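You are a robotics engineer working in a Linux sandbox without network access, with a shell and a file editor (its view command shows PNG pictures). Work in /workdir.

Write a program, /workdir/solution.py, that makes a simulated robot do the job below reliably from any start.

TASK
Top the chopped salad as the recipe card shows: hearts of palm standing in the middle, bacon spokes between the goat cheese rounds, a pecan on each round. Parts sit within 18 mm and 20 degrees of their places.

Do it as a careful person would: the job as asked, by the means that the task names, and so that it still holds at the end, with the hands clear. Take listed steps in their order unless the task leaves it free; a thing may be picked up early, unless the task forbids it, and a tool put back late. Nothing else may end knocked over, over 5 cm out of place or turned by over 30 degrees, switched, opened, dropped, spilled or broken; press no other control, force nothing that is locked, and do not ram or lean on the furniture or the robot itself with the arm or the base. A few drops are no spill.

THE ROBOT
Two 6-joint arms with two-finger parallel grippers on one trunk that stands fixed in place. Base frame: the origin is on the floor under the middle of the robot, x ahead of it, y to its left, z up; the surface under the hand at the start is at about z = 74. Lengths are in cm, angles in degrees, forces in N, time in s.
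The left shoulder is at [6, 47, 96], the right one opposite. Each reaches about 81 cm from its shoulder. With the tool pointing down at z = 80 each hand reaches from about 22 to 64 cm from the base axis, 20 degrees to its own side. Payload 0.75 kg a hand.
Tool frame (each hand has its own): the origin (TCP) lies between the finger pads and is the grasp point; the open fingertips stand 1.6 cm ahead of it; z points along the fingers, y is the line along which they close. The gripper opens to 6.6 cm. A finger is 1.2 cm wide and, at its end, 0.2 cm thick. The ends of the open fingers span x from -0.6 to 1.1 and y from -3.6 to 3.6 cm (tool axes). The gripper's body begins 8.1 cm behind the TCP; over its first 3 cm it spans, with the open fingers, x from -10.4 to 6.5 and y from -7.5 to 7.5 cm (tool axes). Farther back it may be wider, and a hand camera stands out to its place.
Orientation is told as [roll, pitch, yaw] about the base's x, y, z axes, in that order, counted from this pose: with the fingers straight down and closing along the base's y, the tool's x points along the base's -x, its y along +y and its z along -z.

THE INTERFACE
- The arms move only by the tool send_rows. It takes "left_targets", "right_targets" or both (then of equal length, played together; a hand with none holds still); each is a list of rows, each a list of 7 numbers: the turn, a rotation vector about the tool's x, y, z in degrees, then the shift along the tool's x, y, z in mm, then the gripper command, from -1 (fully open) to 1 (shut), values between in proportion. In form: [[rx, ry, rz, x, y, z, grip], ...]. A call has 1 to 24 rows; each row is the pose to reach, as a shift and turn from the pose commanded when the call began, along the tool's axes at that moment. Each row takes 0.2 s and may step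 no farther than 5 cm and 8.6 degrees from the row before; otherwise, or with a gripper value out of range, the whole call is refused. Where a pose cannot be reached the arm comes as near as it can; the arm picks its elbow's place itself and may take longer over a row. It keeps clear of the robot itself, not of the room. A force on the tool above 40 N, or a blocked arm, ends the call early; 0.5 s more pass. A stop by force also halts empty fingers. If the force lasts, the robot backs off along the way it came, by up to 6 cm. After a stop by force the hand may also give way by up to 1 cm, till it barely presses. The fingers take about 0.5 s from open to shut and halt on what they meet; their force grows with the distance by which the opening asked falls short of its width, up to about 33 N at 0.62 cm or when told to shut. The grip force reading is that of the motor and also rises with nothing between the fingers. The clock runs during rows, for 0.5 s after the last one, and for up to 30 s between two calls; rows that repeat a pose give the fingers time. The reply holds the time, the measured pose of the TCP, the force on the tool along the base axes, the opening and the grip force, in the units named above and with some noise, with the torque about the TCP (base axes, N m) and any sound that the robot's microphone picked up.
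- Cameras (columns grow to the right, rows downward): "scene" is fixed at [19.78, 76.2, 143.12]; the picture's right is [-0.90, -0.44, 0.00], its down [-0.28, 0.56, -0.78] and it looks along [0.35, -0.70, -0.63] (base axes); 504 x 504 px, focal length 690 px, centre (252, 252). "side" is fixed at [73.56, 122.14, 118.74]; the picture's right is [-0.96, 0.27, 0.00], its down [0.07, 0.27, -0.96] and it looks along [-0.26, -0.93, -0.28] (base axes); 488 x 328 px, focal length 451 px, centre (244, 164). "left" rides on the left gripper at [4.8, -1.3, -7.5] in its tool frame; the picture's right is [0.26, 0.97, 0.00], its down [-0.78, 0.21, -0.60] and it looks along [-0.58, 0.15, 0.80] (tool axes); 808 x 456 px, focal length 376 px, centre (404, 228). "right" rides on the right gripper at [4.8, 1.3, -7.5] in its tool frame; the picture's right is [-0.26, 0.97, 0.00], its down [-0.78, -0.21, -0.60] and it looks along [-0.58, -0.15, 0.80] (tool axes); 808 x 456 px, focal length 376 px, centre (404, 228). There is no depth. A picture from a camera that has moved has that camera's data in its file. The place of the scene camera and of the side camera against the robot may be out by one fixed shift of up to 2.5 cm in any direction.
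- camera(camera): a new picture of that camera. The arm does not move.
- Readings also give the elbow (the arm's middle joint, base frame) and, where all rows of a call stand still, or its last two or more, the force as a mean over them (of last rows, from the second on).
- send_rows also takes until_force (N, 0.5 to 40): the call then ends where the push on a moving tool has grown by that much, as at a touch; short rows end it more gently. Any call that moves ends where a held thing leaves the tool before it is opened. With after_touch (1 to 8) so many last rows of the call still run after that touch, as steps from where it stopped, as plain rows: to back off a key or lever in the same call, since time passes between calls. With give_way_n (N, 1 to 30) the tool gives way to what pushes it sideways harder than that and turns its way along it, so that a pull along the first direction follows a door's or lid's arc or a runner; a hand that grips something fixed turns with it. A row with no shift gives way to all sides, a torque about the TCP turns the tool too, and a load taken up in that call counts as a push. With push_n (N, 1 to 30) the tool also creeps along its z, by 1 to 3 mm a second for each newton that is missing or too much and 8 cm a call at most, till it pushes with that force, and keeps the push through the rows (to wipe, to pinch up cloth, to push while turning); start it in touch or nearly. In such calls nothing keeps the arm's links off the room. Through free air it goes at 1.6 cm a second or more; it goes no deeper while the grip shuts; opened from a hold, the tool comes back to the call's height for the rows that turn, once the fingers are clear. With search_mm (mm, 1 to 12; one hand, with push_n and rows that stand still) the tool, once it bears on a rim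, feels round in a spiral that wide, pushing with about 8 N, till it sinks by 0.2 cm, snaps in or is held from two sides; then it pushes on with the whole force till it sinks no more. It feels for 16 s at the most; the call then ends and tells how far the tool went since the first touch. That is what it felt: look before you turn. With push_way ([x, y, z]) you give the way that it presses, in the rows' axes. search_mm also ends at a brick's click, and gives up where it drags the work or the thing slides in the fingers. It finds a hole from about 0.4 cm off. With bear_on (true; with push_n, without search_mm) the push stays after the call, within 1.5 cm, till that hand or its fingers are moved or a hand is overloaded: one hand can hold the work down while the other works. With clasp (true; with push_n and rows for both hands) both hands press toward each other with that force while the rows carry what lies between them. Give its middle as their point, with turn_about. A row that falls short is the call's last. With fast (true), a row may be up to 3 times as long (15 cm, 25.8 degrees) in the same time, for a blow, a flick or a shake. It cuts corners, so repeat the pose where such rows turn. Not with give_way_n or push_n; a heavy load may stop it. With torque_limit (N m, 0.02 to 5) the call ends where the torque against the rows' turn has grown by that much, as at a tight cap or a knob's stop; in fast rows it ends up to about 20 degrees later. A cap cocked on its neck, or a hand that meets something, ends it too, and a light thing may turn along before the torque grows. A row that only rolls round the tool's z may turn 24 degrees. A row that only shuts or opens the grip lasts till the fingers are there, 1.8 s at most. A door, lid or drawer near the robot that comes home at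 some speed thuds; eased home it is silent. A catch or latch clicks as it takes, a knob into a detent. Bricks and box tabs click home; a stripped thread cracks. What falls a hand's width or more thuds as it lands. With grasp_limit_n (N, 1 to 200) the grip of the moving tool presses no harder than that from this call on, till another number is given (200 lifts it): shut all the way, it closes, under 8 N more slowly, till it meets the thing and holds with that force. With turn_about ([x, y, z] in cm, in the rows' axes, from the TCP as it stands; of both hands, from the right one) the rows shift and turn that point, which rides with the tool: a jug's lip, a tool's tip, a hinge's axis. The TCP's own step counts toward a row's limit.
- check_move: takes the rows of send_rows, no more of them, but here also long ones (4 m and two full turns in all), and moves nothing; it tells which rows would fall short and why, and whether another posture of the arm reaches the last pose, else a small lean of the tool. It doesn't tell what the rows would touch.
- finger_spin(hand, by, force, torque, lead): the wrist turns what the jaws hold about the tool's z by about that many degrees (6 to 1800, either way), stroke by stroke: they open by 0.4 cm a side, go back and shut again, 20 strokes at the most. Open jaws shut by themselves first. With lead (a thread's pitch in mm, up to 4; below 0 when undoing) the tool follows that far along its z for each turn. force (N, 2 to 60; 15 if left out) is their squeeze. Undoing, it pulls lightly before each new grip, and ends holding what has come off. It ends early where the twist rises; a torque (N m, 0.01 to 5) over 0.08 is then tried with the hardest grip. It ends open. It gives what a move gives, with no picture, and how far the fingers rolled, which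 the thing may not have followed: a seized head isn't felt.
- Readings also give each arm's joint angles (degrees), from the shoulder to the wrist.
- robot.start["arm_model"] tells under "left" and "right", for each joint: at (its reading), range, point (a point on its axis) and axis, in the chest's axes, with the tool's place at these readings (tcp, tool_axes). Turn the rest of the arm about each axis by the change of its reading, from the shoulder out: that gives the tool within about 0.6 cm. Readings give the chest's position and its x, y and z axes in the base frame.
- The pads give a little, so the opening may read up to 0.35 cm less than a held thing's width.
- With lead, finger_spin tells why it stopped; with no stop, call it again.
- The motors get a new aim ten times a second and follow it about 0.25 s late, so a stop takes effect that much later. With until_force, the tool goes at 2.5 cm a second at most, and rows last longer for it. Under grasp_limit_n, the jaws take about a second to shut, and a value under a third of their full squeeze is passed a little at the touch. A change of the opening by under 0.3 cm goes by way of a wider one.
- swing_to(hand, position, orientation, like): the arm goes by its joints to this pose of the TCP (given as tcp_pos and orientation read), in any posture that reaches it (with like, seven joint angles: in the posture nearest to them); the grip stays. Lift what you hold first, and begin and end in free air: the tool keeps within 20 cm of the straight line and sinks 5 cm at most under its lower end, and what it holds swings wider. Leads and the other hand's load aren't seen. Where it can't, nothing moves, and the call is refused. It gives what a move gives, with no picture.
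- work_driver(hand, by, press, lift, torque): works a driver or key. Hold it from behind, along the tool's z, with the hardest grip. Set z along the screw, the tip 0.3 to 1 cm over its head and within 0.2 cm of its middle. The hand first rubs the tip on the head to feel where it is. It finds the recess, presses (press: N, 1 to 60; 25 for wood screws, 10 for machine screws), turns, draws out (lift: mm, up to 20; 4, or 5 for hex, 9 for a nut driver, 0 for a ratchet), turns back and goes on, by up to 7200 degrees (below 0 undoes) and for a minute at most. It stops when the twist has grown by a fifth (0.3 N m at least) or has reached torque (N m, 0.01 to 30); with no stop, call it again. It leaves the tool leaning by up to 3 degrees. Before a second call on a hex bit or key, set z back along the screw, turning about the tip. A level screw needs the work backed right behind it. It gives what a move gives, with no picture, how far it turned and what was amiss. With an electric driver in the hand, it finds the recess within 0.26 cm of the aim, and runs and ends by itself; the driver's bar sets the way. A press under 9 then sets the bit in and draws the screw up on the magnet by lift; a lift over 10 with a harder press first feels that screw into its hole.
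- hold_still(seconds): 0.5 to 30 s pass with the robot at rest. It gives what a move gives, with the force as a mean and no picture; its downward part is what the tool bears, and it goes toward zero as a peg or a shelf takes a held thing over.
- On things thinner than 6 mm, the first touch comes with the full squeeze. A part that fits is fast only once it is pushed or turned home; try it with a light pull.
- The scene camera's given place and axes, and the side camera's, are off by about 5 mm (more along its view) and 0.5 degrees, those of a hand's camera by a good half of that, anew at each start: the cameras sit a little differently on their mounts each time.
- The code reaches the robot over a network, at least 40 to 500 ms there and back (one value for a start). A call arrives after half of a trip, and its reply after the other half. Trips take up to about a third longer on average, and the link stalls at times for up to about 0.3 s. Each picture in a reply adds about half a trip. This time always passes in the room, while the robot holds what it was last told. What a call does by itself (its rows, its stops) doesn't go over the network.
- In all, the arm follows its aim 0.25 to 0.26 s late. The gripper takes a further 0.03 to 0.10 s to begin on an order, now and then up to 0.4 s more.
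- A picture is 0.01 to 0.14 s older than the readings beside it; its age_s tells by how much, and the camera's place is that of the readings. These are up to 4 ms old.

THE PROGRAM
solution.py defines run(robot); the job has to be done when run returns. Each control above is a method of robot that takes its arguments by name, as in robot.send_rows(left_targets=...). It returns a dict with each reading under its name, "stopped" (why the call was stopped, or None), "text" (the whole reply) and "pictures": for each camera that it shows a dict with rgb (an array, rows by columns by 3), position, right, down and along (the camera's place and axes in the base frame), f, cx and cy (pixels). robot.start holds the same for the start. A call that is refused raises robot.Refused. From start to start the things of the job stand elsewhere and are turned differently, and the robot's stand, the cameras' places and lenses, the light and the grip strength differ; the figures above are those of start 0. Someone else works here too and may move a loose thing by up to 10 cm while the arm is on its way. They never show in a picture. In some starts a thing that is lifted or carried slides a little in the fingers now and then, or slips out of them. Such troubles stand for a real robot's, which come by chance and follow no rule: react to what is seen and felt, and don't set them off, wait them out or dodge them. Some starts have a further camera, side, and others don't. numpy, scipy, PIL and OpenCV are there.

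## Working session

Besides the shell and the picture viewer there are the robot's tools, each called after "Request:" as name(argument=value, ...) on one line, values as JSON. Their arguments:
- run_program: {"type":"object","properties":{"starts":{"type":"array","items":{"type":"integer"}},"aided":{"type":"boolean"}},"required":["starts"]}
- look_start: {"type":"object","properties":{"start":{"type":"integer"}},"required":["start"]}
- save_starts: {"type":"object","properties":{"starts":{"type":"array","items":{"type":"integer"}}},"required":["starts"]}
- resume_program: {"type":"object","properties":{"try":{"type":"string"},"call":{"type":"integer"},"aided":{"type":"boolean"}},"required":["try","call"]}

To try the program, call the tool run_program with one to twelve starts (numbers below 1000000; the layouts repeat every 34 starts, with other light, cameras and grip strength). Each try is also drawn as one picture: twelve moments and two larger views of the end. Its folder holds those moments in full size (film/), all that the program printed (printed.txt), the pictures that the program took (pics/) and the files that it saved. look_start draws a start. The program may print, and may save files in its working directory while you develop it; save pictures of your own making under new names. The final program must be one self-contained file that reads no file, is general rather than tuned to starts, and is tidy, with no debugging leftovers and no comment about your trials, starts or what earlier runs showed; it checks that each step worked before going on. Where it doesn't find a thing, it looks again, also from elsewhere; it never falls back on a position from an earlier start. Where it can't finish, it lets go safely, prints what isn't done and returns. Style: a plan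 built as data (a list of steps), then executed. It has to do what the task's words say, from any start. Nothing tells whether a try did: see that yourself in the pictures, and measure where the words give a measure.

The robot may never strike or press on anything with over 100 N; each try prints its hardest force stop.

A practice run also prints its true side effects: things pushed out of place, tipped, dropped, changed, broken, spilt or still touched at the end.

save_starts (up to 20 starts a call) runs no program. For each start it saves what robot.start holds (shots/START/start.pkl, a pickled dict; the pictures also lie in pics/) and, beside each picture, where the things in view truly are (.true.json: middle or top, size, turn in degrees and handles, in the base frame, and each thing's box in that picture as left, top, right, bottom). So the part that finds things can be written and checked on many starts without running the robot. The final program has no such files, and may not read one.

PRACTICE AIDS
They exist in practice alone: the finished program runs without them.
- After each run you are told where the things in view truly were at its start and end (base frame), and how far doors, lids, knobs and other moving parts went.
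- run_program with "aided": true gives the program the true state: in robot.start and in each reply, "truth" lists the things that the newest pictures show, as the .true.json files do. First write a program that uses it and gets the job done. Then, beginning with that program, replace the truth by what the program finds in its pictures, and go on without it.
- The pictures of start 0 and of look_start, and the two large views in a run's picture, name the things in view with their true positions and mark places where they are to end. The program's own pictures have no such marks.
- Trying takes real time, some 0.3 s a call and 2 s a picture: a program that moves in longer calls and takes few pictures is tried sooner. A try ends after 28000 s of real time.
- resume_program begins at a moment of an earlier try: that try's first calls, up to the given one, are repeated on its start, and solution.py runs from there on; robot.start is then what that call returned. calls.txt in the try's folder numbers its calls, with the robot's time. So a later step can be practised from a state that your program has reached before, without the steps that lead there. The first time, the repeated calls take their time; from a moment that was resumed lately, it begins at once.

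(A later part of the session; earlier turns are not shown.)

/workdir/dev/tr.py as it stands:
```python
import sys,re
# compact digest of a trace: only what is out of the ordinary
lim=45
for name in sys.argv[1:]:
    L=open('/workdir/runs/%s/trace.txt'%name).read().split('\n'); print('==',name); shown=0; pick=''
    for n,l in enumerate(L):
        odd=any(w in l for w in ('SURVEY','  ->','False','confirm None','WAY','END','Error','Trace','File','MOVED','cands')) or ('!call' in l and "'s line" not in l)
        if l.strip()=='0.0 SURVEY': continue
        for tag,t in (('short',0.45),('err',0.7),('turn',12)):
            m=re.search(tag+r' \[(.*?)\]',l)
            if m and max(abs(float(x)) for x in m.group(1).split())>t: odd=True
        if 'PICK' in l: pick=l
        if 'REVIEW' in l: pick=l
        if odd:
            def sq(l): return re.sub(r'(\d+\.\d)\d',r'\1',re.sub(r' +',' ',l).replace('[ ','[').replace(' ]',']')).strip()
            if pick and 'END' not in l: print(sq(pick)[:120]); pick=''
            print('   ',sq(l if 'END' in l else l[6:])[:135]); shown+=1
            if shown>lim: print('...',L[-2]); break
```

Request:
run_program(starts=[39,37,40,44,49,52,55,57], aided=true)

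```text
start 39: the program ran to its end; ended at 1847 s after 827 calls; force stops 0; side effects: none; picture: runs/019_start39/film.png
truly, at the start (base frame, cm): salad plate middle [58.3, -4.4, 75.4], turned -92.0 degrees; heart of palm piece middle [57.6, 36.5, 75.3], turned -80.0 degrees; heart of palm piece middle [34.9, 21.8, 76.3], turned -144.0 degrees; heart of palm piece middle [63.9, 32.6, 75.3], turned -59.0 degrees; bacon strip middle [36.9, 1.2, 74.5], turned -13.0 degrees; bacon strip middle [55.3, -52.4, 74.5], turned 32.0 degrees; bacon strip middle [63.9, -23.3, 74.5], turned 67.0 degrees; goat cheese round middle [49.0, 31.9, 75.8], turned -2.0 degrees; goat cheese round middle [47.8, 24.8, 75.8], turned -14.0 degrees; goat cheese round middle [46.7, 17.7, 75.8], turned -6.0 degrees; candied pecan middle [42.1, -22.9, 75.4], turned 96.0 degrees; candied pecan middle [43.7, -32.6, 75.5], turned 103.0 degrees; candied pecan middle [41.8, -41.9, 75.5], turned 1.0 degrees; maple prep board middle [43.9, 25.5, 74.5], turned -99.0 degrees; white prep board middle [46.8, -34.8, 74.5], turned -92.0 degrees
truly, at the end (base frame, cm): salad plate middle [58.3, -4.4, 75.4], turned -92.0 degrees; heart of palm piece middle [60.3, -4.5, 78.1], turned -127.0 degrees; heart of palm piece middle [57.1, -2.6, 78.1], turned 104.0 degrees; heart of palm piece middle [57.0, -6.6, 78.1], turned 4.0 degrees; bacon strip middle [51.2, -4.6, 77.3], turned -178.0 degrees; bacon strip middle [61.6, -10.3, 77.3], turned -58.0 degrees; bacon strip middle [61.8, 1.8, 77.3], turned 61.0 degrees; goat cheese round middle [64.6, -4.5, 77.6], turned -103.0 degrees; goat cheese round middle [54.5, -10.2, 77.6], turned -5.0 degrees; goat cheese round middle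 [54.9, 1.6, 77.6], turned 104.0 degrees; candied pecan middle [64.8, -4.5, 78.9], turned 7.0 degrees; candied pecan middle [54.7, -10.2, 78.9], turned 60.0 degrees; candied pecan middle [55.0, 1.4, 78.9], turned 117.0 degrees; white prep board middle [46.6, -35.0, 74.5], turned -93.0 degrees; maple prep board middle [43.9, 25.5, 74.5], turned -99.0 degrees
The salad is topped.

start 37: the program ran to its end; ended at 876 s after 452 calls; force stops 0; side effects: none; picture: runs/019_start37/film.png
truly, at the start (base frame, cm): salad plate middle [58.5, 5.3, 75.4], turned -90.0 degrees; heart of palm piece middle [41.9, 34.4, 76.3], turned 92.0 degrees; heart of palm piece middle [59.6, 31.8, 75.3], turned 29.0 degrees; heart of palm piece middle [33.1, 44.3, 75.2], turned 68.0 degrees; bacon strip middle [58.7, -14.9, 75.5], turned 126.0 degrees; bacon strip middle [68.3, -13.2, 74.5], turned -93.0 degrees; bacon strip middle [55.9, -42.6, 74.5], turned 101.0 degrees; goat cheese round middle [49.7, 45.4, 75.4], turned 9.0 degrees; goat cheese round middle [48.6, 36.5, 75.8], turned 45.0 degrees; goat cheese round middle [44.4, 26.1, 75.8], turned 120.0 degrees; candied pecan middle [46.3, -16.3, 75.5], turned 7.0 degrees; candied pecan middle [46.3, -23.5, 75.5], turned -5.0 degrees; candied pecan middle [47.9, -31.0, 75.5], turned 30.0 degrees; maple prep board middle [41.8, 34.5, 74.5], turned -107.0 degrees; white prep board middle [51.0, -23.5, 74.5], turned -90.0 degrees
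truly, at the end (base frame, cm): salad plate middle [58.4, 5.3, 75.4], turned -90.0 degrees; heart of palm piece middle [56.8, 4.0, 78.1], turned 172.0 degrees; heart of palm piece middle [60.3, 5.7, 78.1], turned -14.0 degrees; heart of palm piece middle [57.4, 7.6, 78.1], turned -48.0 degrees; bacon strip middle [61.9, 11.1, 77.3], turned 58.0 degrees; bacon strip middle [51.9, 5.6, 77.3], turned -174.0 degrees; bacon strip middle [61.4, 0.1, 77.3], turned -61.0 degrees; goat cheese round middle [65.2, 6.2, 77.6], turned -64.0 degrees; goat cheese round middle [54.7, 11.3, 77.6], turned 78.0 degrees; goat cheese round middle [55.0, -0.7, 77.6], turned 133.0 degrees; candied pecan middle [65.2, 5.9, 78.9], turned 172.0 degrees; candied pecan middle [54.8, -1.2, 78.9], turned -121.0 degrees; candied pecan middle [54.9, 11.4, 78.9], turned -59.0 degrees; maple prep board middle [41.8, 34.5, 74.5], turned -107.0 degrees; white prep board middle [50.6, -23.9, 74.5], turned -89.0 degrees
The salad is topped.

start 40: the program ran to its end; ended at 1060 s after 524 calls; force stops 0; side effects: none; picture: runs/019_start40/film.png
truly, at the start (base frame, cm): salad plate middle [58.5, -6.7, 75.4], turned -91.0 degrees; heart of palm piece middle [69.8, 27.2, 75.3], turned -34.0 degrees; heart of palm piece middle [60.7, 20.8, 75.3], turned 44.0 degrees; heart of palm piece middle [33.4, 35.4, 75.2], turned -177.0 degrees; bacon strip middle [29.9, -38.6, 74.5], turned -106.0 degrees; bacon strip middle [53.2, -25.2, 75.5], turned -167.0 degrees; bacon strip middle [64.5, -42.3, 74.5], turned -168.0 degrees; goat cheese round middle [43.7, 29.0, 75.8], turned 13.0 degrees; goat cheese round middle [44.5, 21.9, 75.8], turned 1.0 degrees; goat cheese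 round middle [45.2, 14.7, 75.8], turned 9.0 degrees; candied pecan middle [45.4, -26.8, 75.5], turned 8.0 degrees; candied pecan middle [44.4, -35.0, 75.5], turned -40.0 degrees; candied pecan middle [45.7, -41.2, 75.5], turned 4.0 degrees; maple prep board middle [40.5, 21.4, 74.5], turned -84.0 degrees; white prep board middle [50.3, -34.0, 74.5], turned -89.0 degrees
truly, at the end (base frame, cm): salad plate middle [58.5, -6.7, 75.4], turned -91.0 degrees; heart of palm piece middle [57.5, -8.7, 78.1], turned -179.0 degrees; heart of palm piece middle [57.5, -4.8, 78.1], turned -19.0 degrees; heart of palm piece middle [60.5, -7.3, 78.1], turned -176.0 degrees; bacon strip middle [61.6, -12.8, 77.3], turned -64.0 degrees; bacon strip middle [61.8, -1.4, 77.3], turned 61.0 degrees; bacon strip middle [51.5, -6.8, 77.3], turned 177.0 degrees; goat cheese round middle [54.7, -12.5, 77.6], turned -42.0 degrees; goat cheese round middle [64.8, -7.3, 77.6], turned -83.0 degrees; goat cheese round middle [55.2, -0.3, 77.6], turned -25.0 degrees; candied pecan middle [55.2, -0.8, 78.9], turned 120.0 degrees; candied pecan middle [64.9, -7.9, 78.9], turned -3.0 degrees; candied pecan middle [53.9, -12.6, 78.9], turned -119.0 degrees; maple prep board middle [40.5, 21.4, 74.5], turned -84.0 degrees; white prep board middle [50.8, -33.8, 74.5], turned -89.0 degrees
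The salad is topped.

start 44: the program ran to its end; ended at 957 s after 461 calls; force stops 0; side effects: none; picture: runs/019_start44/film.png
truly, at the start (base frame, cm): salad plate middle [57.2, -4.1, 75.4], turned -86.0 degrees; heart of palm piece middle [74.5, 26.5, 75.3], turned 56.0 degrees; heart of palm piece middle [43.0, 19.9, 76.3], turned 143.0 degrees; heart of palm piece middle [54.5, 38.4, 75.3], turned -171.0 degrees; bacon strip middle [34.5, -22.1, 74.5], turned 62.0 degrees; bacon strip middle [58.5, -47.6, 75.3], turned -92.0 degrees; bacon strip middle [67.0, -30.3, 74.5], turned 96.0 degrees; goat cheese round middle [55.0, 30.7, 75.8], turned 7.0 degrees; goat cheese round middle [55.0, 23.5, 75.8], turned -5.0 degrees; goat cheese round middle [55.0, 16.3, 75.8], turned 3.0 degrees; candied pecan middle [44.0, -29.3, 75.5], turned 12.0 degrees; candied pecan middle [45.2, -34.3, 75.5], turned -70.0 degrees; candied pecan middle [46.4, -39.4, 75.5], turned 164.0 degrees; white prep board middle [49.3, -36.1, 74.5], turned -85.0 degrees; maple prep board middle [51.0, 23.5, 74.5], turned -90.0 degrees
truly, at the end (base frame, cm): salad plate middle [57.1, -4.2, 75.4], turned -86.0 degrees; heart of palm piece middle [55.8, -6.7, 78.1], turned 104.0 degrees; heart of palm piece middle [55.9, -2.6, 78.1], turned 78.0 degrees; heart of palm piece middle [59.0, -4.3, 78.1], turned 158.0 degrees; bacon strip middle [61.0, -10.0, 77.3], turned -56.0 degrees; bacon strip middle [60.1, 1.4, 77.3], turned 60.0 degrees; bacon strip middle [50.4, -4.8, 77.3], turned -176.0 degrees; goat cheese round middle [54.2, -10.2, 77.6], turned -97.0 degrees; goat cheese round middle [63.5, -4.2, 77.6], turned -93.0 degrees; goat cheese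 round middle [53.7, 1.6, 77.6], turned -29.0 degrees; candied pecan middle [53.3, 1.3, 78.9], turned 124.0 degrees; candied pecan middle [63.5, -4.7, 78.9], turned -3.0 degrees; candied pecan middle [54.3, -10.5, 78.9], turned 66.0 degrees; white prep board middle [49.1, -36.2, 74.5], turned -85.0 degrees; maple prep board middle [51.0, 23.5, 74.5], turned -90.0 degrees
The salad is topped.

start 49: the program ran to its end; ended at 1145 s after 543 calls; force stops 0; side effects: none; picture: runs/019_start49/film.png
truly, at the start (base frame, cm): salad plate middle [55.9, 1.2, 75.4], turned -87.0 degrees; heart of palm piece middle [59.6, 22.4, 75.3], turned -162.0 degrees; heart of palm piece middle [42.8, 34.3, 76.3], turned -83.0 degrees; heart of palm piece middle [67.8, 24.8, 75.3], turned -148.0 degrees; bacon strip middle [59.5, -43.9, 75.5], turned -126.0 degrees; bacon strip middle [59.0, -35.5, 75.5], turned -93.0 degrees; bacon strip middle [40.3, -29.6, 74.5], turned 140.0 degrees; goat cheese round middle [57.9, 49.8, 74.8], turned -129.0 degrees; goat cheese round middle [51.5, 28.8, 75.8], turned -6.0 degrees; goat cheese round middle [51.4, 21.6, 75.8], turned 2.0 degrees; candied pecan middle [52.3, -20.0, 75.0], turned -22.0 degrees; candied pecan middle [50.0, -32.1, 75.5], turned -7.0 degrees; candied pecan middle [49.7, -39.3, 75.5], turned 1.0 degrees; white prep board middle [54.7, -32.3, 74.5], turned -92.0 degrees; maple prep board middle [47.5, 28.9, 74.5], turned -91.0 degrees
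truly, at the end (base frame, cm): salad plate middle [55.9, 1.2, 75.4], turned -86.0 degrees; heart of palm piece middle [57.8, 1.5, 78.1], turned -122.0 degrees; heart of palm piece middle [54.5, -0.6, 78.1], turned -99.0 degrees; heart of palm piece middle [54.5, 3.0, 78.1], turned -163.0 degrees; bacon strip middle [49.2, 0.8, 77.3], turned -177.0 degrees; bacon strip middle [58.9, 7.4, 77.3], turned 63.0 degrees; bacon strip middle [59.9, -4.2, 77.3], turned -59.0 degrees; goat cheese round middle [52.1, 6.9, 77.6], turned -158.0 degrees; goat cheese round middle [62.1, 1.6, 77.6], turned 90.0 degrees; goat cheese round middle [52.8, -4.9, 77.6], turned -40.0 degrees; candied pecan middle [51.8, 7.3, 78.9], turned -56.0 degrees; candied pecan middle [52.6, -5.0, 78.9], turned 67.0 degrees; candied pecan middle [62.4, 1.5, 78.9], turned -2.0 degrees; maple prep board middle [47.5, 28.9, 74.5], turned -91.0 degrees; white prep board middle [55.2, -32.4, 74.5], turned -90.0 degrees
The salad is topped.

start 52: the program ran to its end; ended at 876 s after 416 calls; force stops 0; side effects: none; picture: runs/019_start52/film.png
truly, at the start (base frame, cm): salad plate middle [53.5, -5.6, 75.4], turned -90.0 degrees; heart of palm piece middle [53.0, 35.7, 75.2], turned 174.0 degrees; heart of palm piece middle [66.2, 13.8, 75.3], turned 20.0 degrees; heart of palm piece middle [36.5, 31.4, 75.3], turned -173.0 degrees; bacon strip middle [54.6, -30.3, 75.0], turned -33.0 degrees; bacon strip middle [47.4, -50.1, 75.1], turned -79.0 degrees; bacon strip middle [74.4, -31.0, 74.5], turned 31.0 degrees; goat cheese round middle [54.5, 28.5, 75.8], turned 4.0 degrees; goat cheese round middle [54.2, 21.4, 75.8], turned -8.0 degrees; goat cheese round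 middle [53.8, 14.2, 75.8], turned 0.0 degrees; candied pecan middle [38.4, -30.4, 75.5], turned 16.0 degrees; candied pecan middle [40.6, -39.3, 75.5], turned 88.0 degrees; candied pecan middle [40.7, -44.6, 75.5], turned 12.0 degrees; white prep board middle [44.2, -36.8, 74.5], turned -81.0 degrees; maple prep board middle [50.2, 21.5, 74.5], turned -93.0 degrees
truly, at the end (base frame, cm): salad plate middle [53.5, -5.6, 75.4], turned -90.0 degrees; heart of palm piece middle [55.5, -5.7, 78.1], turned -27.0 degrees; heart of palm piece middle [52.5, -7.7, 78.1], turned 77.0 degrees; heart of palm piece middle [52.5, -4.0, 78.1], turned 93.0 degrees; bacon strip middle [57.0, -11.0, 77.3], turned -56.0 degrees; bacon strip middle [56.8, 0.1, 77.3], turned 59.0 degrees; bacon strip middle [46.8, -5.6, 77.3], turned 180.0 degrees; goat cheese round middle [60.5, -5.4, 77.6], turned -35.0 degrees; goat cheese round middle [50.1, -11.6, 77.6], turned 78.0 degrees; goat cheese round middle [49.6, -0.4, 77.6], turned 40.0 degrees; candied pecan middle [60.7, -5.2, 78.9], turned -178.0 degrees; candied pecan middle [49.4, -0.5, 78.9], turned 118.0 degrees; candied pecan middle [50.3, -11.4, 78.9], turned 60.0 degrees; white prep board middle [44.2, -36.7, 74.5], turned -81.0 degrees; maple prep board middle [50.1, 21.6, 74.5], turned -93.0 degrees
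The salad is topped.

start 55: the program ran to its end; ended at 1024 s after 538 calls; force stops 0; side effects: none; picture: runs/019_start55/film.png
truly, at the start (base frame, cm): salad plate middle [54.4, 3.6, 75.4], turned -90.0 degrees; heart of palm piece middle [33.7, 23.7, 75.3], turned -18.0 degrees; heart of palm piece middle [69.2, 29.9, 75.2], turned -81.0 degrees; heart of palm piece middle [50.7, 23.3, 76.3], turned 135.0 degrees; bacon strip middle [56.4, -17.2, 75.5], turned 18.0 degrees; bacon strip middle [37.0, -1.5, 74.5], turned -111.0 degrees; bacon strip middle [65.8, -41.3, 74.5], turned -72.0 degrees; goat cheese round middle [59.6, 54.2, 74.8], turned -98.0 degrees; goat cheese round middle [61.2, 33.2, 75.8], turned 3.0 degrees; goat cheese round middle [62.1, 26.1, 75.8], turned 11.0 degrees; candied pecan middle [43.7, -15.9, 75.5], turned 5.0 degrees; candied pecan middle [44.1, -23.8, 75.5], turned -86.0 degrees; candied pecan middle [44.9, -30.7, 75.5], turned -76.0 degrees; white prep board middle [48.3, -23.2, 74.5], turned -92.0 degrees; maple prep board middle [57.2, 32.7, 74.5], turned -82.0 degrees
truly, at the end (base frame, cm): salad plate middle [54.4, 3.6, 75.4], turned -90.0 degrees; heart of palm piece middle [53.1, 2.0, 78.1], turned -64.0 degrees; heart of palm piece middle [53.2, 5.5, 78.1], turned -26.0 degrees; heart of palm piece middle [55.8, 3.9, 78.1], turned -164.0 degrees; bacon strip middle [57.8, 9.4, 77.3], turned 59.0 degrees; bacon strip middle [57.7, -2.1, 77.3], turned -63.0 degrees; bacon strip middle [47.4, 3.6, 77.3], turned 179.0 degrees; goat cheese round middle [51.0, 9.6, 77.6], turned -73.0 degrees; goat cheese round middle [51.0, -1.9, 77.6], turned -89.0 degrees; goat cheese round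 middle [60.9, 3.7, 77.6], turned -19.0 degrees; candied pecan middle [61.4, 3.6, 78.9], turned 178.0 degrees; candied pecan middle [51.1, -2.2, 78.9], turned 66.0 degrees; candied pecan middle [50.9, 9.7, 78.9], turned -58.0 degrees; white prep board middle [48.3, -23.3, 74.5], turned -92.0 degrees; maple prep board middle [57.2, 32.7, 74.5], turned -82.0 degrees
The salad is topped.

start 57: the program ran to its end; ended at 1010 s after 500 calls; force stops 0; side effects: none; picture: runs/019_start57/film.png
truly, at the start (base frame, cm): salad plate middle [46.8, 5.8, 75.4], turned 94.0 degrees; heart of palm piece middle [33.1, 23.7, 75.3], turned -141.0 degrees; heart of palm piece middle [68.6, 26.6, 75.3], turned 3.0 degrees; heart of palm piece middle [63.8, 28.1, 75.3], turned 37.0 degrees; bacon strip middle [63.1, -43.3, 74.5], turned -50.0 degrees; bacon strip middle [36.8, -32.8, 74.5], turned -38.0 degrees; bacon strip middle [70.8, -31.6, 74.5], turned -89.0 degrees; goat cheese round middle [55.2, 49.5, 74.8], turned 110.0 degrees; goat cheese round middle [55.0, 33.5, 75.8], turned -5.0 degrees; goat cheese round middle [55.0, 26.3, 75.8], turned 3.0 degrees; candied pecan middle [46.8, -12.4, 75.5], turned 37.0 degrees; candied pecan middle [46.3, -23.5, 75.5], turned -5.0 degrees; candied pecan middle [46.0, -29.2, 75.5], turned -94.0 degrees; white prep board middle [51.0, -23.5, 74.5], turned -90.0 degrees; maple prep board middle [51.0, 33.5, 74.5], turned -90.0 degrees
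truly, at the end (base frame, cm): salad plate middle [46.8, 5.8, 75.4], turned 94.0 degrees; heart of palm piece middle [48.3, 3.6, 78.1], turned -150.0 degrees; heart of palm piece middle [44.6, 5.7, 78.1], turned 21.0 degrees; heart of palm piece middle [47.7, 7.4, 78.1], turned 25.0 degrees; bacon strip middle [43.9, -0.3, 77.3], turned -115.0 degrees; bacon strip middle [53.5, 6.5, 77.3], turned 0.0 degrees; bacon strip middle [43.0, 11.2, 77.3], turned 126.0 degrees; goat cheese round middle [40.0, 5.1, 77.6], turned 80.0 degrees; goat cheese round middle [49.5, 11.7, 77.6], turned 4.0 degrees; goat cheese round middle [50.4, 0.0, 77.6], turned 44.0 degrees; candied pecan middle [39.9, 5.5, 78.9], turned 11.0 degrees; candied pecan middle [50.2, -0.4, 78.9], turned -56.0 degrees; candied pecan middle [49.3, 12.0, 78.9], turned -114.0 degrees; maple prep board middle [51.0, 33.5, 74.5], turned -90.0 degrees; white prep board middle [51.0, -23.4, 74.5], turned -90.0 degrees
The salad is topped.
```

```bash
cd /workdir; ls; python3 dev/score.py 019_start{39,37,40,44,49,52,55,57}
```

```text
build.sh
cache
dev
pics
runs
shots
solution.py
src
src_013
src_014
start0
019_start39 OK  h 1/3/6 mm | b 5/6/2 mm 3/4/4 deg | g 4/3/3 mm | c 2/2/1 mm 9/1/2 deg
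019_start37 OK  h 4/6/7 mm | b 2/3/7 mm 2/6/1 deg | g 9/4/2 mm | c 6/3/7 mm 8/1/1 deg
019_start40 OK  h 6/2/3 mm | b 4/4/3 mm 2/2/3 deg | g 6/5/4 mm | c 11/1/12 mm 2/1/2 deg
019_start44 OK  h 2/1/9 mm | b 4/1/3 mm 4/0/0 deg | g 5/4/0 mm | c 10/1/3 mm 7/0/2 deg
019_start49 OK  h 2/4/6 mm | b 2/1/3 mm 1/1/3 deg | g 5/2/2 mm | c 2/6/4 mm 6/0/3 deg
019_start52 OK  h 1/1/4 mm | b 1/0/4 mm 1/0/4 deg | g 4/8/2 mm | c 6/10/2 mm 2/2/0 deg
019_start55 OK  h 6/3/3 mm | b 1/3/1 mm 1/1/3 deg | g 2/2/3 mm | c 3/3/1 mm 2/2/6 deg
019_start57 OK  h 3/7/1 mm | b 1/2/1 mm 1/4/2 deg | g 3/3/3 mm | c 3/7/5 mm 7/0/2 deg
```

```bash
cd /workdir; wc -l src/*; cat src/50_job.py
```

```text
  280 src/10_arm.py
  220 src/20_view.py
  408 src/30_find.py
  179 src/40_plan.py
  326 src/50_job.py
 1413 total
# ---------------------------------------------------------------- the job

@dataclass
class Step:
    """A ring of parts on the salad, each pointing outward; angles count in the plate's frame."""
    kind: Kind
    radius: float
    angles: tuple
    base: Kind = None


PLAN = [Step(PALM, 2.1, (0, 120, 240)),
        Step(BACON, 6.7, (60, 180, 300)),
        Step(CHEESE, 6.7, (0, 120, 240)),
        Step(PECAN, 6.7, (0, 120, 240), base=CHEESE)]

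STRICT, LENIENT = 0.72, 0.92                # shares of the tolerances beyond which a part is set right
TRAVEL_HEIGHT = 84.5
OVERLOOK = np.array([7.0, 0.0, -13.0])      # from this near a point, in tool axes, the camera sees all around it
MOVES_PER_STEP, SURVEYS = 24, 6


class Cook:
    def __init__(self, robot):
        self.arms = [Arm(robot, side) for side in ("left", "right")]
        self.scene, self.surveys, self.calibrated, self.share = None, 0, False, STRICT

    # -- getting about

    def travel(self, arm, pose):
        """Go to a pose with the other arm out of the way, and with open fingers unless they hold a part."""
        for other in self.arms:
            if other is not arm and norm(other.aimed[0] - mirrored(other, REST)[0]) > 5:
                self.park(other)
        return self.go(arm, pose)

    def park(self, arm):
        if not self.go(arm, mirrored(arm, REST)):
            raise Trouble(f"the {arm.side} arm does not get out of the way")

    @staticmethod
    def go(arm, pose):
        """Go to a pose over the tops of all things.  Returns whether the hand got there."""
        for height in (TRAVEL_HEIGHT, TRAVEL_HEIGHT + 4):
            raised = [(np.r_[tip[:2], max(tip[2], height)], axes) for tip, axes in (arm.aimed, pose)]
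            if arm.move(*raised, pose, opening=0.0 if arm.load else FULL_OPENING):
                return True
        return False

    # -- looking

    def look_around(self, point, arm=None, sides=3):
        """Views of a point from up to three sides, the handiest first."""
        arm = arm or min(self.arms, key=lambda arm: norm(point - arm.shoulder) + 0.1 * norm(point - arm.aimed[0]))
        outward, views = point - arm.shoulder, []
        yaws = bearing(outward) + np.array([-115, 0, 115])
        for yaw in (yaws if arm.coordinates(*arm.aimed)[5] < yaws[1] else yaws[::-1])[:sides]:
            leans = [leaning_axes(unit(outward[:2]) * lean, yaw) for lean in range(0, 46, 3)]
            poses = [(np.clip(point + axes @ OVERLOOK, [26, -60, TRAVEL_HEIGHT], [68, 60, 110]), axes) for axes in leans]
            self.travel(arm, max(poses, key=lambda pose: min(arm.slack(*pose), 3)))
            views.append(arm.look())
        return views

    def study(self, part, views):
        seen = self.scene.fit(part.kind, part.centre, views)
        seen.studied = True
        return seen

    def adopt(self, candidates, looks):
        """Take clear candidates into the scene, and unclear ones if a close look bears them out."""
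        for part in filter(self.scene.has_room, candidates):
            if not part.clear and not part.studied and looks > 0:
                part, looks = self.study(part, self.look_around(part.centre)), looks - 1
            if (part.clear or part.studied and part.merit > 0) and self.scene.has_room(part):
                self.scene.parts.append(part)

    def survey(self):
        """Look all over the table for what is missing.  Each further survey looks from other places."""
        views = []
        while self.surveys < SURVEYS:
            shift, spin = heading(self.surveys * 130.0) * min(self.surveys, 1) * 3 * [0.5, 1, 0], self.surveys % 2 * 15
            self.surveys += 1
            for arm, (tip, lean, yaw) in product(self.arms, SURVEY):
                self.travel(arm, mirrored(arm, (tip + shift, lean, yaw - spin)))
                views.append(arm.look())
            if not self.calibrated:
                self.calibrated = calibrate(self.arms, views) < 0.15
                for arm in self.arms:
                    balance(arm, views)
            if self.calibrated and (not self.scene or self.scene.plate_has_moved(views)):
                plate = find_plate(views)
                self.scene = plate and Scene(*plate)
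            if self.scene and self.find_parts(views):
                return
            views = views[-2 * len(SURVEY):]
        raise Trouble("not everything was found")

    def find_parts(self, views):
        """Add the missing parts to the scene.  Returns whether all are known then."""
        scene, again = self.scene, self.surveys > 1
        scene.boards = find_boards(views)
        if again:
            views = views + self.look_around(scene.middle)
        for group in ((PALM, CHEESE), (BACON, PECAN)):
            kinds = list(filter(scene.lacks, group))
            places = [place for step in PLAN if again and step.kind in kinds for place in self.open_places(step)]
            self.adopt(scene.candidates(kinds, views, [scene.fit(place.kind, place.centre, views) for place in places]), looks=3)
        return not any(map(scene.lacks, KINDS))

    def find_again(self, part):
        """Look for a part where it was thought to be, then around there, then all over the table."""
        scene, views = self.scene, self.look_around(part.centre)
        scene.parts.remove(part)
        seen = self.study(part, views)
        self.adopt([seen] if seen.clear else scene.candidates([part.kind], views, [seen], (part.centre[:2], 14), tries=4), looks=1)
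        if scene.lacks(part.kind):
            self.survey()

    def confirm(self, part, view):
        """The part as this view shows it, if that agrees with what is known of it; else None."""
        seen = refine(part, self.scene.unblocked([view], part.centre, part), [0.4, 0.4, 0.1, 0, 0, 5], 8)
        shift = seen.centre - part.centre
        unmoved = norm(shift) < 0.5 and (seen.clear or part.studied and seen.quality > 0.75 * part.kind.doubt)
        if not unmoved and (seen.merit < 0 or seen.quality < self.scene.fit(part.kind, part.centre, [view], part).quality - 0.08):
            return None
        # In a slanting view, part of the shift is more likely an error in the camera's height.
        ray, weights = unit(seen.centre - view.place), np.array([1, 1, 2.5])
        seen.centre[:2] -= ray[:2] * (ray @ (weights * shift)) / (ray @ (weights * ray))
        return seen

    def review(self):
        """Look the plate over from three sides and take note of how each part on it sits."""
        scene, views = self.scene, self.look_around(self.scene.middle)
        if scene.plate_has_moved(views):
            return self.survey()
        for part in list(filter(scene.on_plate, scene.parts)):
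            seen = scene.fit(part.kind, part.centre, views, part)
            if seen.merit > 0:
                part.becomes(seen)
            elif part in self.scene.parts:
                self.find_again(part)

    # -- handling

    def pick(self, carry):
        """Take the part up.  Returns whether that worked."""
        arm, part = carry.arm, carry.part
        relief = clearances(self.scene, part)
        grasp = hand_poses(arm, part, carry.hold, relief, True)
        hover = (part.centre + grasp.axes[0] @ HOVER, grasp.axes[0])
        seen = self.travel(arm, hover) and self.confirm(part, arm.look())
        if seen:
            part.becomes(seen)
            grasp = hand_poses(arm, part, carry.hold, relief, True)
        tip, axes = carry.grasp = grasp.tips[0], grasp.axes[0]
        if not seen or not np.isfinite(grasp.costs[0]):
            return False
        if unlikeness(axes, hover[1]) > 0.12 and not self.go(arm, (part.centre + axes @ HOVER, axes)):
            return False
        low = tip - UP * (0.3 if part.kind.half[2] < 0.6 else 0.0)     # thin parts are taken right off the floor
        arm.ease_to(low, axes, axes[:, 2] * (part.hull[:, 2].max() + 0.9 - low[2]) / axes[2, 2], grasp.openings[0])
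        if norm(tip - arm.pose[0]) < 0.4 + 0.4 * part.kind.half[2] and arm.take_hold() and abs(arm.width - carry.hold.widths[0]) < 0.6:
            return True
        self.withdraw(arm, max(grasp.openings[0], min(arm.load + 0.9, FULL_OPENING)))
        return False

    @staticmethod
    def withdraw(arm, opening):
        arm.grip(opening)
        arm.rise(6)

    @staticmethod
    def hold_seen(kind, hold, view):
        """How the part really lies between the fingers.  The larger a shift, the plainer it has to be."""
        axes = view.tool @ hold.axes[0].T
        meant = Part(kind, view.tip - axes @ hold.tips[0], axes)
        part = refine(meant, [view], [0.5, 0.12, 0.4, 0, 0, 3], 8, frame=view.tool)
        gain = part.quality - kind.match(meant.centre[None], axes[None], [view])[0]
        if part.merit < 0 or gain < 0.15 * norm(part.centre - meant.centre) ** 2:
            return hold
        return Holds(((view.tip - part.centre) @ part.axes)[None], (part.axes.T @ view.tool)[None], np.array([view.width]))

    def place(self, carry):
        """Carry the held part to its goal and let go of it there.  Returns whether it is seen to sit there."""
        arm, part, goal, scene = carry.arm, carry.part, carry.goal, self.scene
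        relief = clearances(scene, part)
        release = hand_poses(arm, goal, carry.hold, relief, False)
        arm.rise(4.5)
        self.go(arm, (np.r_[release.tips[0][:2], TRAVEL_HEIGHT], release.axes[0]))
        view = arm.look()
        hold = self.hold_seen(part.kind, carry.hold, view)
        adjusted = hand_poses(arm, goal, hold, relief, False)
        release = adjusted if np.isfinite(adjusted.costs[0]) else release
        moved = scene.on_plate(goal) and scene.plate_has_moved([view]) and scene.plate_has_moved(self.look_around(scene.middle, arm, 2))
        if moved:
            goal, release = self.way_out(arm, part, hold, relief, moved)
        for _ in range(4):
            if np.isfinite(release.costs[0]) and self.set_down(arm, release):
                break
            arm.setbacks.append((release.tips[0], release.axes[0]))
            goal, release = self.way_out(arm, part, hold, relief, moved)
        else:
            raise Trouble(f"there is no way to set the {part.kind.name} down")
        part.becomes(goal)
        if moved:
            self.survey()
            return True
        seen = self.confirm(part, *self.look_around(part.centre, arm, 1))
        if seen and seen.sits_at(goal, self.share):
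            part.becomes(seen)
            return True
        arm.setbacks.append((release.tips[0], release.axes[0]))
        return False

    def set_down(self, arm, release):
        """Lower the held part, and let go of it only if the hand gets there.  Returns whether it did."""
        tip, axes = release.tips[0], release.axes[0]
        if norm((tip - arm.aimed[0])[:2]) > 2 or unlikeness(axes, arm.aimed[1]) > 0.07:
            if not self.go(arm, (np.r_[tip[:2], TRAVEL_HEIGHT], axes)):
                return False
        arm.ease_to(tip, axes, 2.5 * UP)
        if norm(tip - arm.pose[0]) > 1.2:
            arm.rise(4.5)
            return False
        self.withdraw(arm, release.openings[0])
        return True

    def way_out(self, arm, part, hold, relief, back):
        """Somewhere else to set down a held part that can't go to its goal."""
        spots = [part.centre - UP * part.kind.depth(part.axes)] if back else resting_spots(self.scene, part)
        rests = [Part(part.kind, spot + UP * part.kind.depth(axes), axes) for spot in spots for axes in stances(part.kind, True)]
        options = [(rest, hand_poses(arm, rest, hold, relief, False)) for rest in rests + [copy(part)]]
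        return min(options, key=lambda option: option[1].costs[0])

    def bring(self, carry):
        """One pick and place.  Where any of it goes wrong, the part is looked for anew."""
        arm, part = carry.arm, carry.part
        try:
            if not self.pick(carry):
                arm.setbacks.append(carry.grasp)
            elif self.place(carry):
                return
        except Slip:
            arm.setbacks.append(carry.grasp)
            under = arm.pose[0] * [1, 1, 0]
            part.centre = under + UP * (self.scene.relief(part).at(under) + part.kind.half[2])
        self.find_again(part)

    def let_go(self):
        """Set down whatever is still held and take both hands away."""
        for arm in self.arms:
            if arm.load:
                (tip, axes), arm.load = arm.aimed, 0.0
                arm.move((np.r_[tip[:2], TABLE], axes), step=0.5, until_force=2 * TOUCH)
                self.withdraw(arm, min(arm.width + 1.8, FULL_OPENING))
        for arm in self.arms:
            self.park(arm)

    # -- the recipe

    def places(self, step):
        """The step's places, those first that are hardest to reach."""
        scene, height = self.scene, step.kind.half[2] + (step.base.size[2] if step.base else 0)
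        places = [Part(step.kind, scene.middle + scene.axes @ heading(angle) * step.radius + UP * height, scene.axes @ turn(UP * angle))
                  for angle in step.angles]
        return sorted(places, key=lambda place: -min(norm(place.centre - arm.shoulder) for arm in self.arms))

    def open_places(self, step):
        return [place for place in self.places(step) if not any(part.sits_at(place, self.share) for part in self.scene.of(step.kind))]

    def errand(self, step):
        """The parts that may be moved next for a step, and the goals that one of them may go to."""
        scene, goals = self.scene, self.open_places(step)
        loose = [part for part in scene.of(step.kind) if not any(part.sits_at(place, self.share) for place in self.places(step))]
        for top, part in product(scene.parts, loose):
            if top.rests_on(part):
                return [top], [Part(top.kind, spot + UP * top.kind.half[2], np.eye(3)) for spot in resting_spots(scene, top)[:2]]
        for goal, base in product(goals, scene.of(step.base)):
            if goal.rests_on(base):
                goal.centre[:2] = (goal.centre[:2] + base.centre[:2]) / 2
        return loose, goals

    def serve(self, step):
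        """Bring one loose part to an open place, or nearer to it."""
        scene, (loose, goals) = self.scene, self.errand(step)
        carry = next(filter(None, (plan_carry(self.arms, scene, loose, goal) for goal in goals)), None)
        unsure = [part for part in ([carry.part] if carry else loose) if not part.studied and not (carry and scene.lies_plainly(part))]
        if unsure:
            self.find_again(unsure[0])
        elif carry:
            self.bring(carry)
        elif self.share == STRICT:      # what no hand can better may stay, if it is within the tolerances
            self.share = LENIENT
        else:
            scene.parts = [part for part in scene.parts if part not in loose]
            self.survey()

    def complete(self, steps):
        """Work till a look over the plate shows all of these steps done."""
        reviewed = False
        for _ in range(MOVES_PER_STEP):
            step = next((step for step in steps if self.open_places(step)), None)
            if step:
                self.serve(step)
            elif reviewed:
                return
            else:
                self.review()
            reviewed = not step
        raise Trouble("the parts would not stay in their places")


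def run(robot):
    cook = Cook(robot)
    try:
        cook.survey()
        for done in range(len(PLAN)):
            cook.complete(PLAN[:done + 1])
        print("The salad is topped.")
    except (Trouble, robot.Refused) as trouble:
        missing = [(len(cook.open_places(step)) if cook.scene else EACH, step.kind.name) for step in PLAN]
        print(f"Not finished: {trouble}. Not in place:", ", ".join(f"{count} x {name}" for count, name in missing if count))
    try:
        cook.let_go()
    except (Trouble, robot.Refused) as trouble:
        print(f"The hands are not clear: {trouble}.")
```

```bash
cd /workdir; python3 dev/tr.py 019_start39 | cut -c1-220 | head -120
```

```text
== 019_start39
    cands h[24.1 55.7 75.1] t89 y88 q0.3 ; h[36.7 56.5 74.9] t89 y89 q0.2
    cands h[24.1 55.7 75.0] t89 y91 q0.3 ; h[53.0 33.7 75.9] t89 y-15 q0.3
    cands h[53.1 33.8 75.9] t89 y-6 q0.3 ; h[24.1 55.7 75.1] t89 y91 q0.3
    cands h[35.3 21.3 76.4] t0 y-26 q0.5 ; h[24.1 55.6 75.1] t89 y91 q0.3
1126.3 PICK call 496 right cost 0.8 h[32.8 9.3 75.2] t0 y-2 q0.5 => h[57.2 -6.8 78.1] t0 y-122 q0.0
    confirm None TRUE[40.5 8.7 75.3] t0 y-6
    picked False w 6.5
    cands h[41.0 8.1 75.2] t0 y-27 q0.5 ; h[36.3 16.0 76.1] t89 y-13 q0.3
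    -> h[41.0 8.1 75.2] t0 y-27 q0.5 TRUE[40.5 8.7 75.3] t0 y-6
1616.1 REVIEW
    -> p[42.0 -23.4 75.2] t39 y98 q1.0 TRUE[42.1 -22.9 75.4] t40 y96
1698.2 PICK call 758 right cost 3.2 p[43.5 -33.1 75.4] t0 y102 q0.9 => p[55.2 0.8 78.8] t0 y117 q0.0
    picked False w 5.3
    -> p[44.5 -32.7 75.3] t0 y95 q1.0 TRUE[44.7 -32.2 75.5] t0 y94
    1847.3 END cpu 138 pictures 254 calls 827
```

```bash
cd /workdir; cat src/20_view.py
```

```text
# ---------------------------------------------------------------- pictures and calibration

# Outline of a finger in the tool frame: x, distance outward from its pad, z.
FINGER = np.array([[-0.15, 0, 1.6], [0.9, 0, 1.6], [-0.15, 0.2, 1.6], [0.9, 0.2, 1.6],
                   [-0.9, 0, -3.4], [2.2, 0, -3.4], [-0.9, 2.0, -3.4], [2.2, 2.0, -3.4],
                   [-1.3, 0, -5.5], [3.1, 0, -5.5], [-1.3, 2.7, -5.5], [3.1, 2.7, -5.5]])
OPPONENTS = np.array([[1 / 3, 0, 1], [1 / 3, 1, -1], [1 / 3, -1, 0]], np.float32)


def camera_axes(picture):
    axes = np.transpose([picture["right"], picture["down"], picture["along"]])
    return Rotation.from_matrix(axes).as_matrix()


def dilate(mask, size):
    disc = cv2.getStructuringElement(cv2.MORPH_ELLIPSE, (size, size))
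    return cv2.dilate(mask.astype(np.uint8), disc) > 0


def blur(image, sigma):
    return cv2.GaussianBlur(image.astype(np.float32), (0, 0), sigma)


def sample(image, pixels):
    """The image's values at any array of pixel positions; zero outside it."""
    count = pixels.size // 2
    block = np.zeros((count // 512 + 1, 512, 2), np.float32)
    block.reshape(-1, 2)[:count] = np.clip(pixels, -9999, 9999).reshape(-1, 2)
    values = cv2.remap(image, block, None, cv2.INTER_LINEAR).reshape(-1, *image.shape[2:])[:count]
    return values.reshape(*pixels.shape[:-1], *image.shape[2:]).astype(np.float32)


def flat_grid(middle, half, spacing, height):
    """Level points around middle, indexed by x and then by y."""
    xs, ys = (m + np.arange(-round(h / spacing), round(h / spacing) + 1) * spacing
              for m, h in zip(middle, np.broadcast_to(half, 2)))
    return np.stack(np.broadcast_arrays(xs[:, None], ys[None], height), axis=-1)


class View:
    """A hand camera's picture, with the camera's calibrated pose."""

    def __init__(self, arm, picture):
        self.arm, self.rgb, self.width = arm, picture["rgb"], arm.width
        self.focal, self.centre = picture["f"], np.array([picture["cx"], picture["cy"]]) - 0.5
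        axes = camera_axes(picture) @ arm.mount_axes.T
        self.reading = (picture["position"] - axes @ arm.mount_place, axes)
        self.locate()
        fingers = np.zeros(self.rgb.shape[:2], np.uint8)
        for side in (-1, 1):
            outline = self.tip + ((FINGER + [0, self.width / 2, 0]) * [1, side, 1] - TIP) @ self.tool.T
            cv2.fillConvexPoly(fingers, cv2.convexHull(self.project(outline).astype(np.int32)), 1)
        clear = ~dilate(fingers | (dilate(fingers, 41) & self.dark_parts()), 9)
        self.masked = np.dstack([cv2.GaussianBlur(self.rgb, (0, 0), 0.7), clear.astype(np.uint8) * 255])

    def locate(self):
        self.place, self.axes = self.arm.true_camera(*self.reading, self.arm.errors)
        self.tip, self.tool = self.arm.true_pose(*self.reading)

    def depth(self, points):
        return (points - self.place) @ self.axes[:, 2]

    def project(self, points):
        local = (points - self.place) @ self.axes
        return local[..., :2] / np.maximum(local[..., 2:], 0.05) * self.focal + self.centre

    def rays(self, pixels):
        """Directions of pixels in the camera's own axes."""
        flat = (pixels - self.centre) / self.focal
        return np.concatenate([flat, np.ones_like(flat[..., :1])], axis=-1)

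    def on_level(self, pixels, height):
        rays = self.rays(pixels) @ self.axes.T
        return self.place + rays * (height - self.place[2]) / np.minimum(rays[..., 2:], -1e-3)

    def colours(self, points):
        """Brightness, yellowness and redness against the marble's, and whether each point is in view."""
        values = sample(self.masked, self.project(points))
        return np.log(values[..., :3] + 10) @ OPPONENTS - self.arm.marble, values[..., 3] > 250

    def hiding(self, hulls):
        """This view with the given bodies counted as out of view."""
        view, hidden = copy(self), np.zeros(self.rgb.shape[:2], np.uint8)
        for hull in hulls:
            if self.depth(hull).min() > 1:
                cv2.fillConvexPoly(hidden, cv2.convexHull(self.project(hull).astype(np.int32)), 1)
        view.masked = self.masked.copy()
        view.masked[dilate(hidden, 3), 3] = 0
        return view

    def dark_parts(self):
        """The large dark regions that reach the picture's lower edge: the fingers."""
        value = blur(self.rgb.max(axis=2), 0.8)
        dark = ~dilate(value > np.percentile(value, 25) + 38, 3)
        count, labels = cv2.connectedComponents(dilate(dark, 3).astype(np.uint8))
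        return np.isin(labels, [n for n in np.unique(labels[-1]) if n])

    def fingertip_corner(self, side):
        """Ray to the outer corner of an open finger's tip, or None if it doesn't stand out."""
        expected = self.project(self.tip + self.tool @ (TIP_CORNER * [1, side, 1] - TIP))
        pixels = np.argwhere(self.dark_parts())[:, ::-1]
        pixels = pixels[norm(pixels - expected, axis=1) < 55]
        if len(pixels) < 100:
            return None
        corner = pixels[np.argmax(pixels @ [-0.7 * side, -1])]
        return self.rays(corner.astype(float)) if norm(corner - expected) < 40 else None

    def vein_features(self):
        """SIFT features of the bare marble, seen from above: table points, rays and descriptors."""
        scale, size = 11.0, 640
        middle = self.place[:2] + self.axes[:2, 2] * 14
        offsets = (np.arange(size) - size / 2) / scale
        grid = np.stack(np.broadcast_arrays(middle[0] + offsets[None], middle[1] + offsets[:, None], TABLE), axis=-1)
        colour = sample(blur(self.rgb, 0.8), self.project(grid))
        grey = colour.mean(axis=2)
        inside = (grid[..., 0] > 20) & (grid[..., 0] < 72) & (abs(grid[..., 1]) < 56) & (norm(grid - self.place, axis=2) < 48)
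        inside &= grey > 65
        if inside.sum() < 5000:
            return None
        tint = colour / (grey[..., None] + 1)
        foreign = inside & (norm(tint - np.median(tint[inside], axis=0), axis=2) > 0.16)
        bare = (~dilate(~inside, 7) & ~dilate(~dilate(~foreign, 3), 25)).astype(np.float32)
        level = blur(grey * bare, 13) / (blur(bare, 13) + 1e-4)
        veins = np.clip(128 + 700 * bare * (grey / (level + 1) - 1), 0, 255).astype(np.uint8)
        keys, descriptors = cv2.SIFT_create(1200, contrastThreshold=0.012).detectAndCompute(
            veins, (~dilate(bare == 0, 9)).astype(np.uint8))
        if len(keys) < 12:
            return None
        flat = middle + (np.array([key.pt for key in keys]) - size / 2) / scale
        return flat, self.rays(self.project(np.c_[flat, np.full(len(flat), TABLE)])), descriptors


def match_veins(first, second, radius):
    """Index pairs of features that show the same spot of the table."""
    near = (norm(first[0][:, None] - second[0][None], axis=2) < radius).astype(np.uint8)
    pairs = np.array([(m[0].queryIdx, m[0].trainIdx) for m in cv2.BFMatcher().knnMatch(first[2], second[2], 2, near)
                      if len(m) == 2 and m[0].distance < min(0.72 * m[1].distance, 270)])
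    if len(pairs) < 10:
        return []
    _, agree = cv2.findHomography(first[0][pairs[:, 0]], second[0][pairs[:, 1]], cv2.RANSAC, 0.15)
    if agree is None or agree.sum() < 10:
        return []
    return np.random.default_rng(0).permutation(pairs[agree.ravel() > 0])[:30]


def calibrate(arms, views):
    """Fit the arms' joint offsets and camera mounts so that all views agree on the table.

    Returns the typical disagreement that is left.
    """
    features = [view.vein_features() for view in views]
    links = [(i, j, features[i][1][a], features[j][1][b]) for i, j in combinations(range(len(views)), 2)
             if features[i] and features[j] for a, b in match_veins(features[i], features[j], 9.0)]
    if len(links) < 150:
        return np.inf
    first, second, first_rays, second_rays = map(np.array, zip(*links))
    own = [np.array([view.arm is arm for view in views]) for arm in arms]
    tcps, tools = (np.array(part) for part in zip(*[view.reading for view in views]))
    corners = []
    for n, side in product(range(len(arms)), (-1, 1)):
        seen = [view.fingertip_corner(side) for view in views if view.arm is arms[n] and view.width > FULL_OPENING - 0.1]
        seen = [ray for ray in seen if ray is not None]
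        if seen:
            corners.append((n, TIP_CORNER * [1, side, 1], np.median(seen, axis=0)))
    spread = np.tile([0.6, 0.3, 0.4, 3, 3, 3] + [0.4] * 3 + [0.3, 0.3, 0.4], len(arms))

    def gaps(errors):
        places, axes = np.zeros_like(tcps), np.zeros_like(tools)
        for arm, mine, error in zip(arms, own, errors):
            places[mine], axes[mine] = arm.true_camera(tcps[mine], tools[mine], error)
        spots = []
        for index, rays in ((first, first_rays), (second, second_rays)):
            rays = apply(axes[index], rays)
            spots.append(places[index, :2] + rays[:, :2] * (TABLE - places[index, 2:]) / rays[:, 2:])
        return spots[0] - spots[1]

    def residuals(flat, tolerance):
        errors = flat.reshape(-1, 12)
        gap = gaps(errors)
        size = np.maximum(norm(gap, axis=1, keepdims=True) / tolerance, 1e-6)
        parts = [(gap * np.sqrt(np.log1p(size ** 2)) / size / 0.3).ravel(), flat / spread]
        for n, corner, ray in corners:
            local = (corner - arms[n].mount_place - errors[n, 9:]) @ turn(errors[n, 6:9]) @ arms[n].mount_axes
            parts.append((local[:2] / local[2] - ray[:2]) / 0.004)
        return np.concatenate(parts)

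    flat = np.concatenate([arm.errors for arm in arms])
    for tolerance in (2.0, 0.5, 0.15):
        flat = least_squares(residuals, flat, args=(tolerance,), x_scale=spread, max_nfev=25).x
    for arm, error in zip(arms, flat.reshape(-1, 12)):
        arm.errors = error
    for view in views:
        view.locate()
    return float(np.median(norm(gaps(flat.reshape(-1, 12)), axis=1)))


def balance(arm, views):
    """Take the marble's colour in this arm's camera as neutral."""
    table = flat_grid((46, 0), (24, 54), 1.0, TABLE)
    values = np.concatenate([sample(view.masked, view.project(table)).reshape(-1, 4) for view in views if view.arm is arm])
    values = values[(values[:, 3] > 250) & (values[:, :3].max(axis=1) > 80), :3]
    colours = np.log(values + 10) @ OPPONENTS
    plain = (values.max(axis=1) < 250) & (norm(colours[:, 1:] - [0.11, 0.07], axis=1) < 0.16)
    if plain.sum() > 100:
        arm.marble = np.median(colours[plain], axis=0)


# Survey poses of the left hand, mirrored for the right: fingertips, lean, yaw.
SURVEY = [((34, 22, 91), (0, 0), -130), ((50, 30, 97), (-9, 4), -60), ((58, 30, 97), (19, -6), -30),
          ((58, 18, 97), (17, -10), 0), ((46, 42, 92), (-10, 1), 30), ((30, 26, 88), (0, 0), 60),
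          ((38, 22, 97), (16, -12), 110), ((54, 10, 97), (16, -12), 110), ((58, 38, 97), (20, -3), 140),
          ((38, 34, 97), (19, -8), 120)]
REST = ((27, 40, 98), (0, 0), 0)


def mirrored(arm, pose):
    tip, lean, yaw = pose
    return np.multiply(tip, [1.0, arm.sign, 1]), leaning_axes(np.multiply(lean, [1, arm.sign]), yaw * arm.sign)
```

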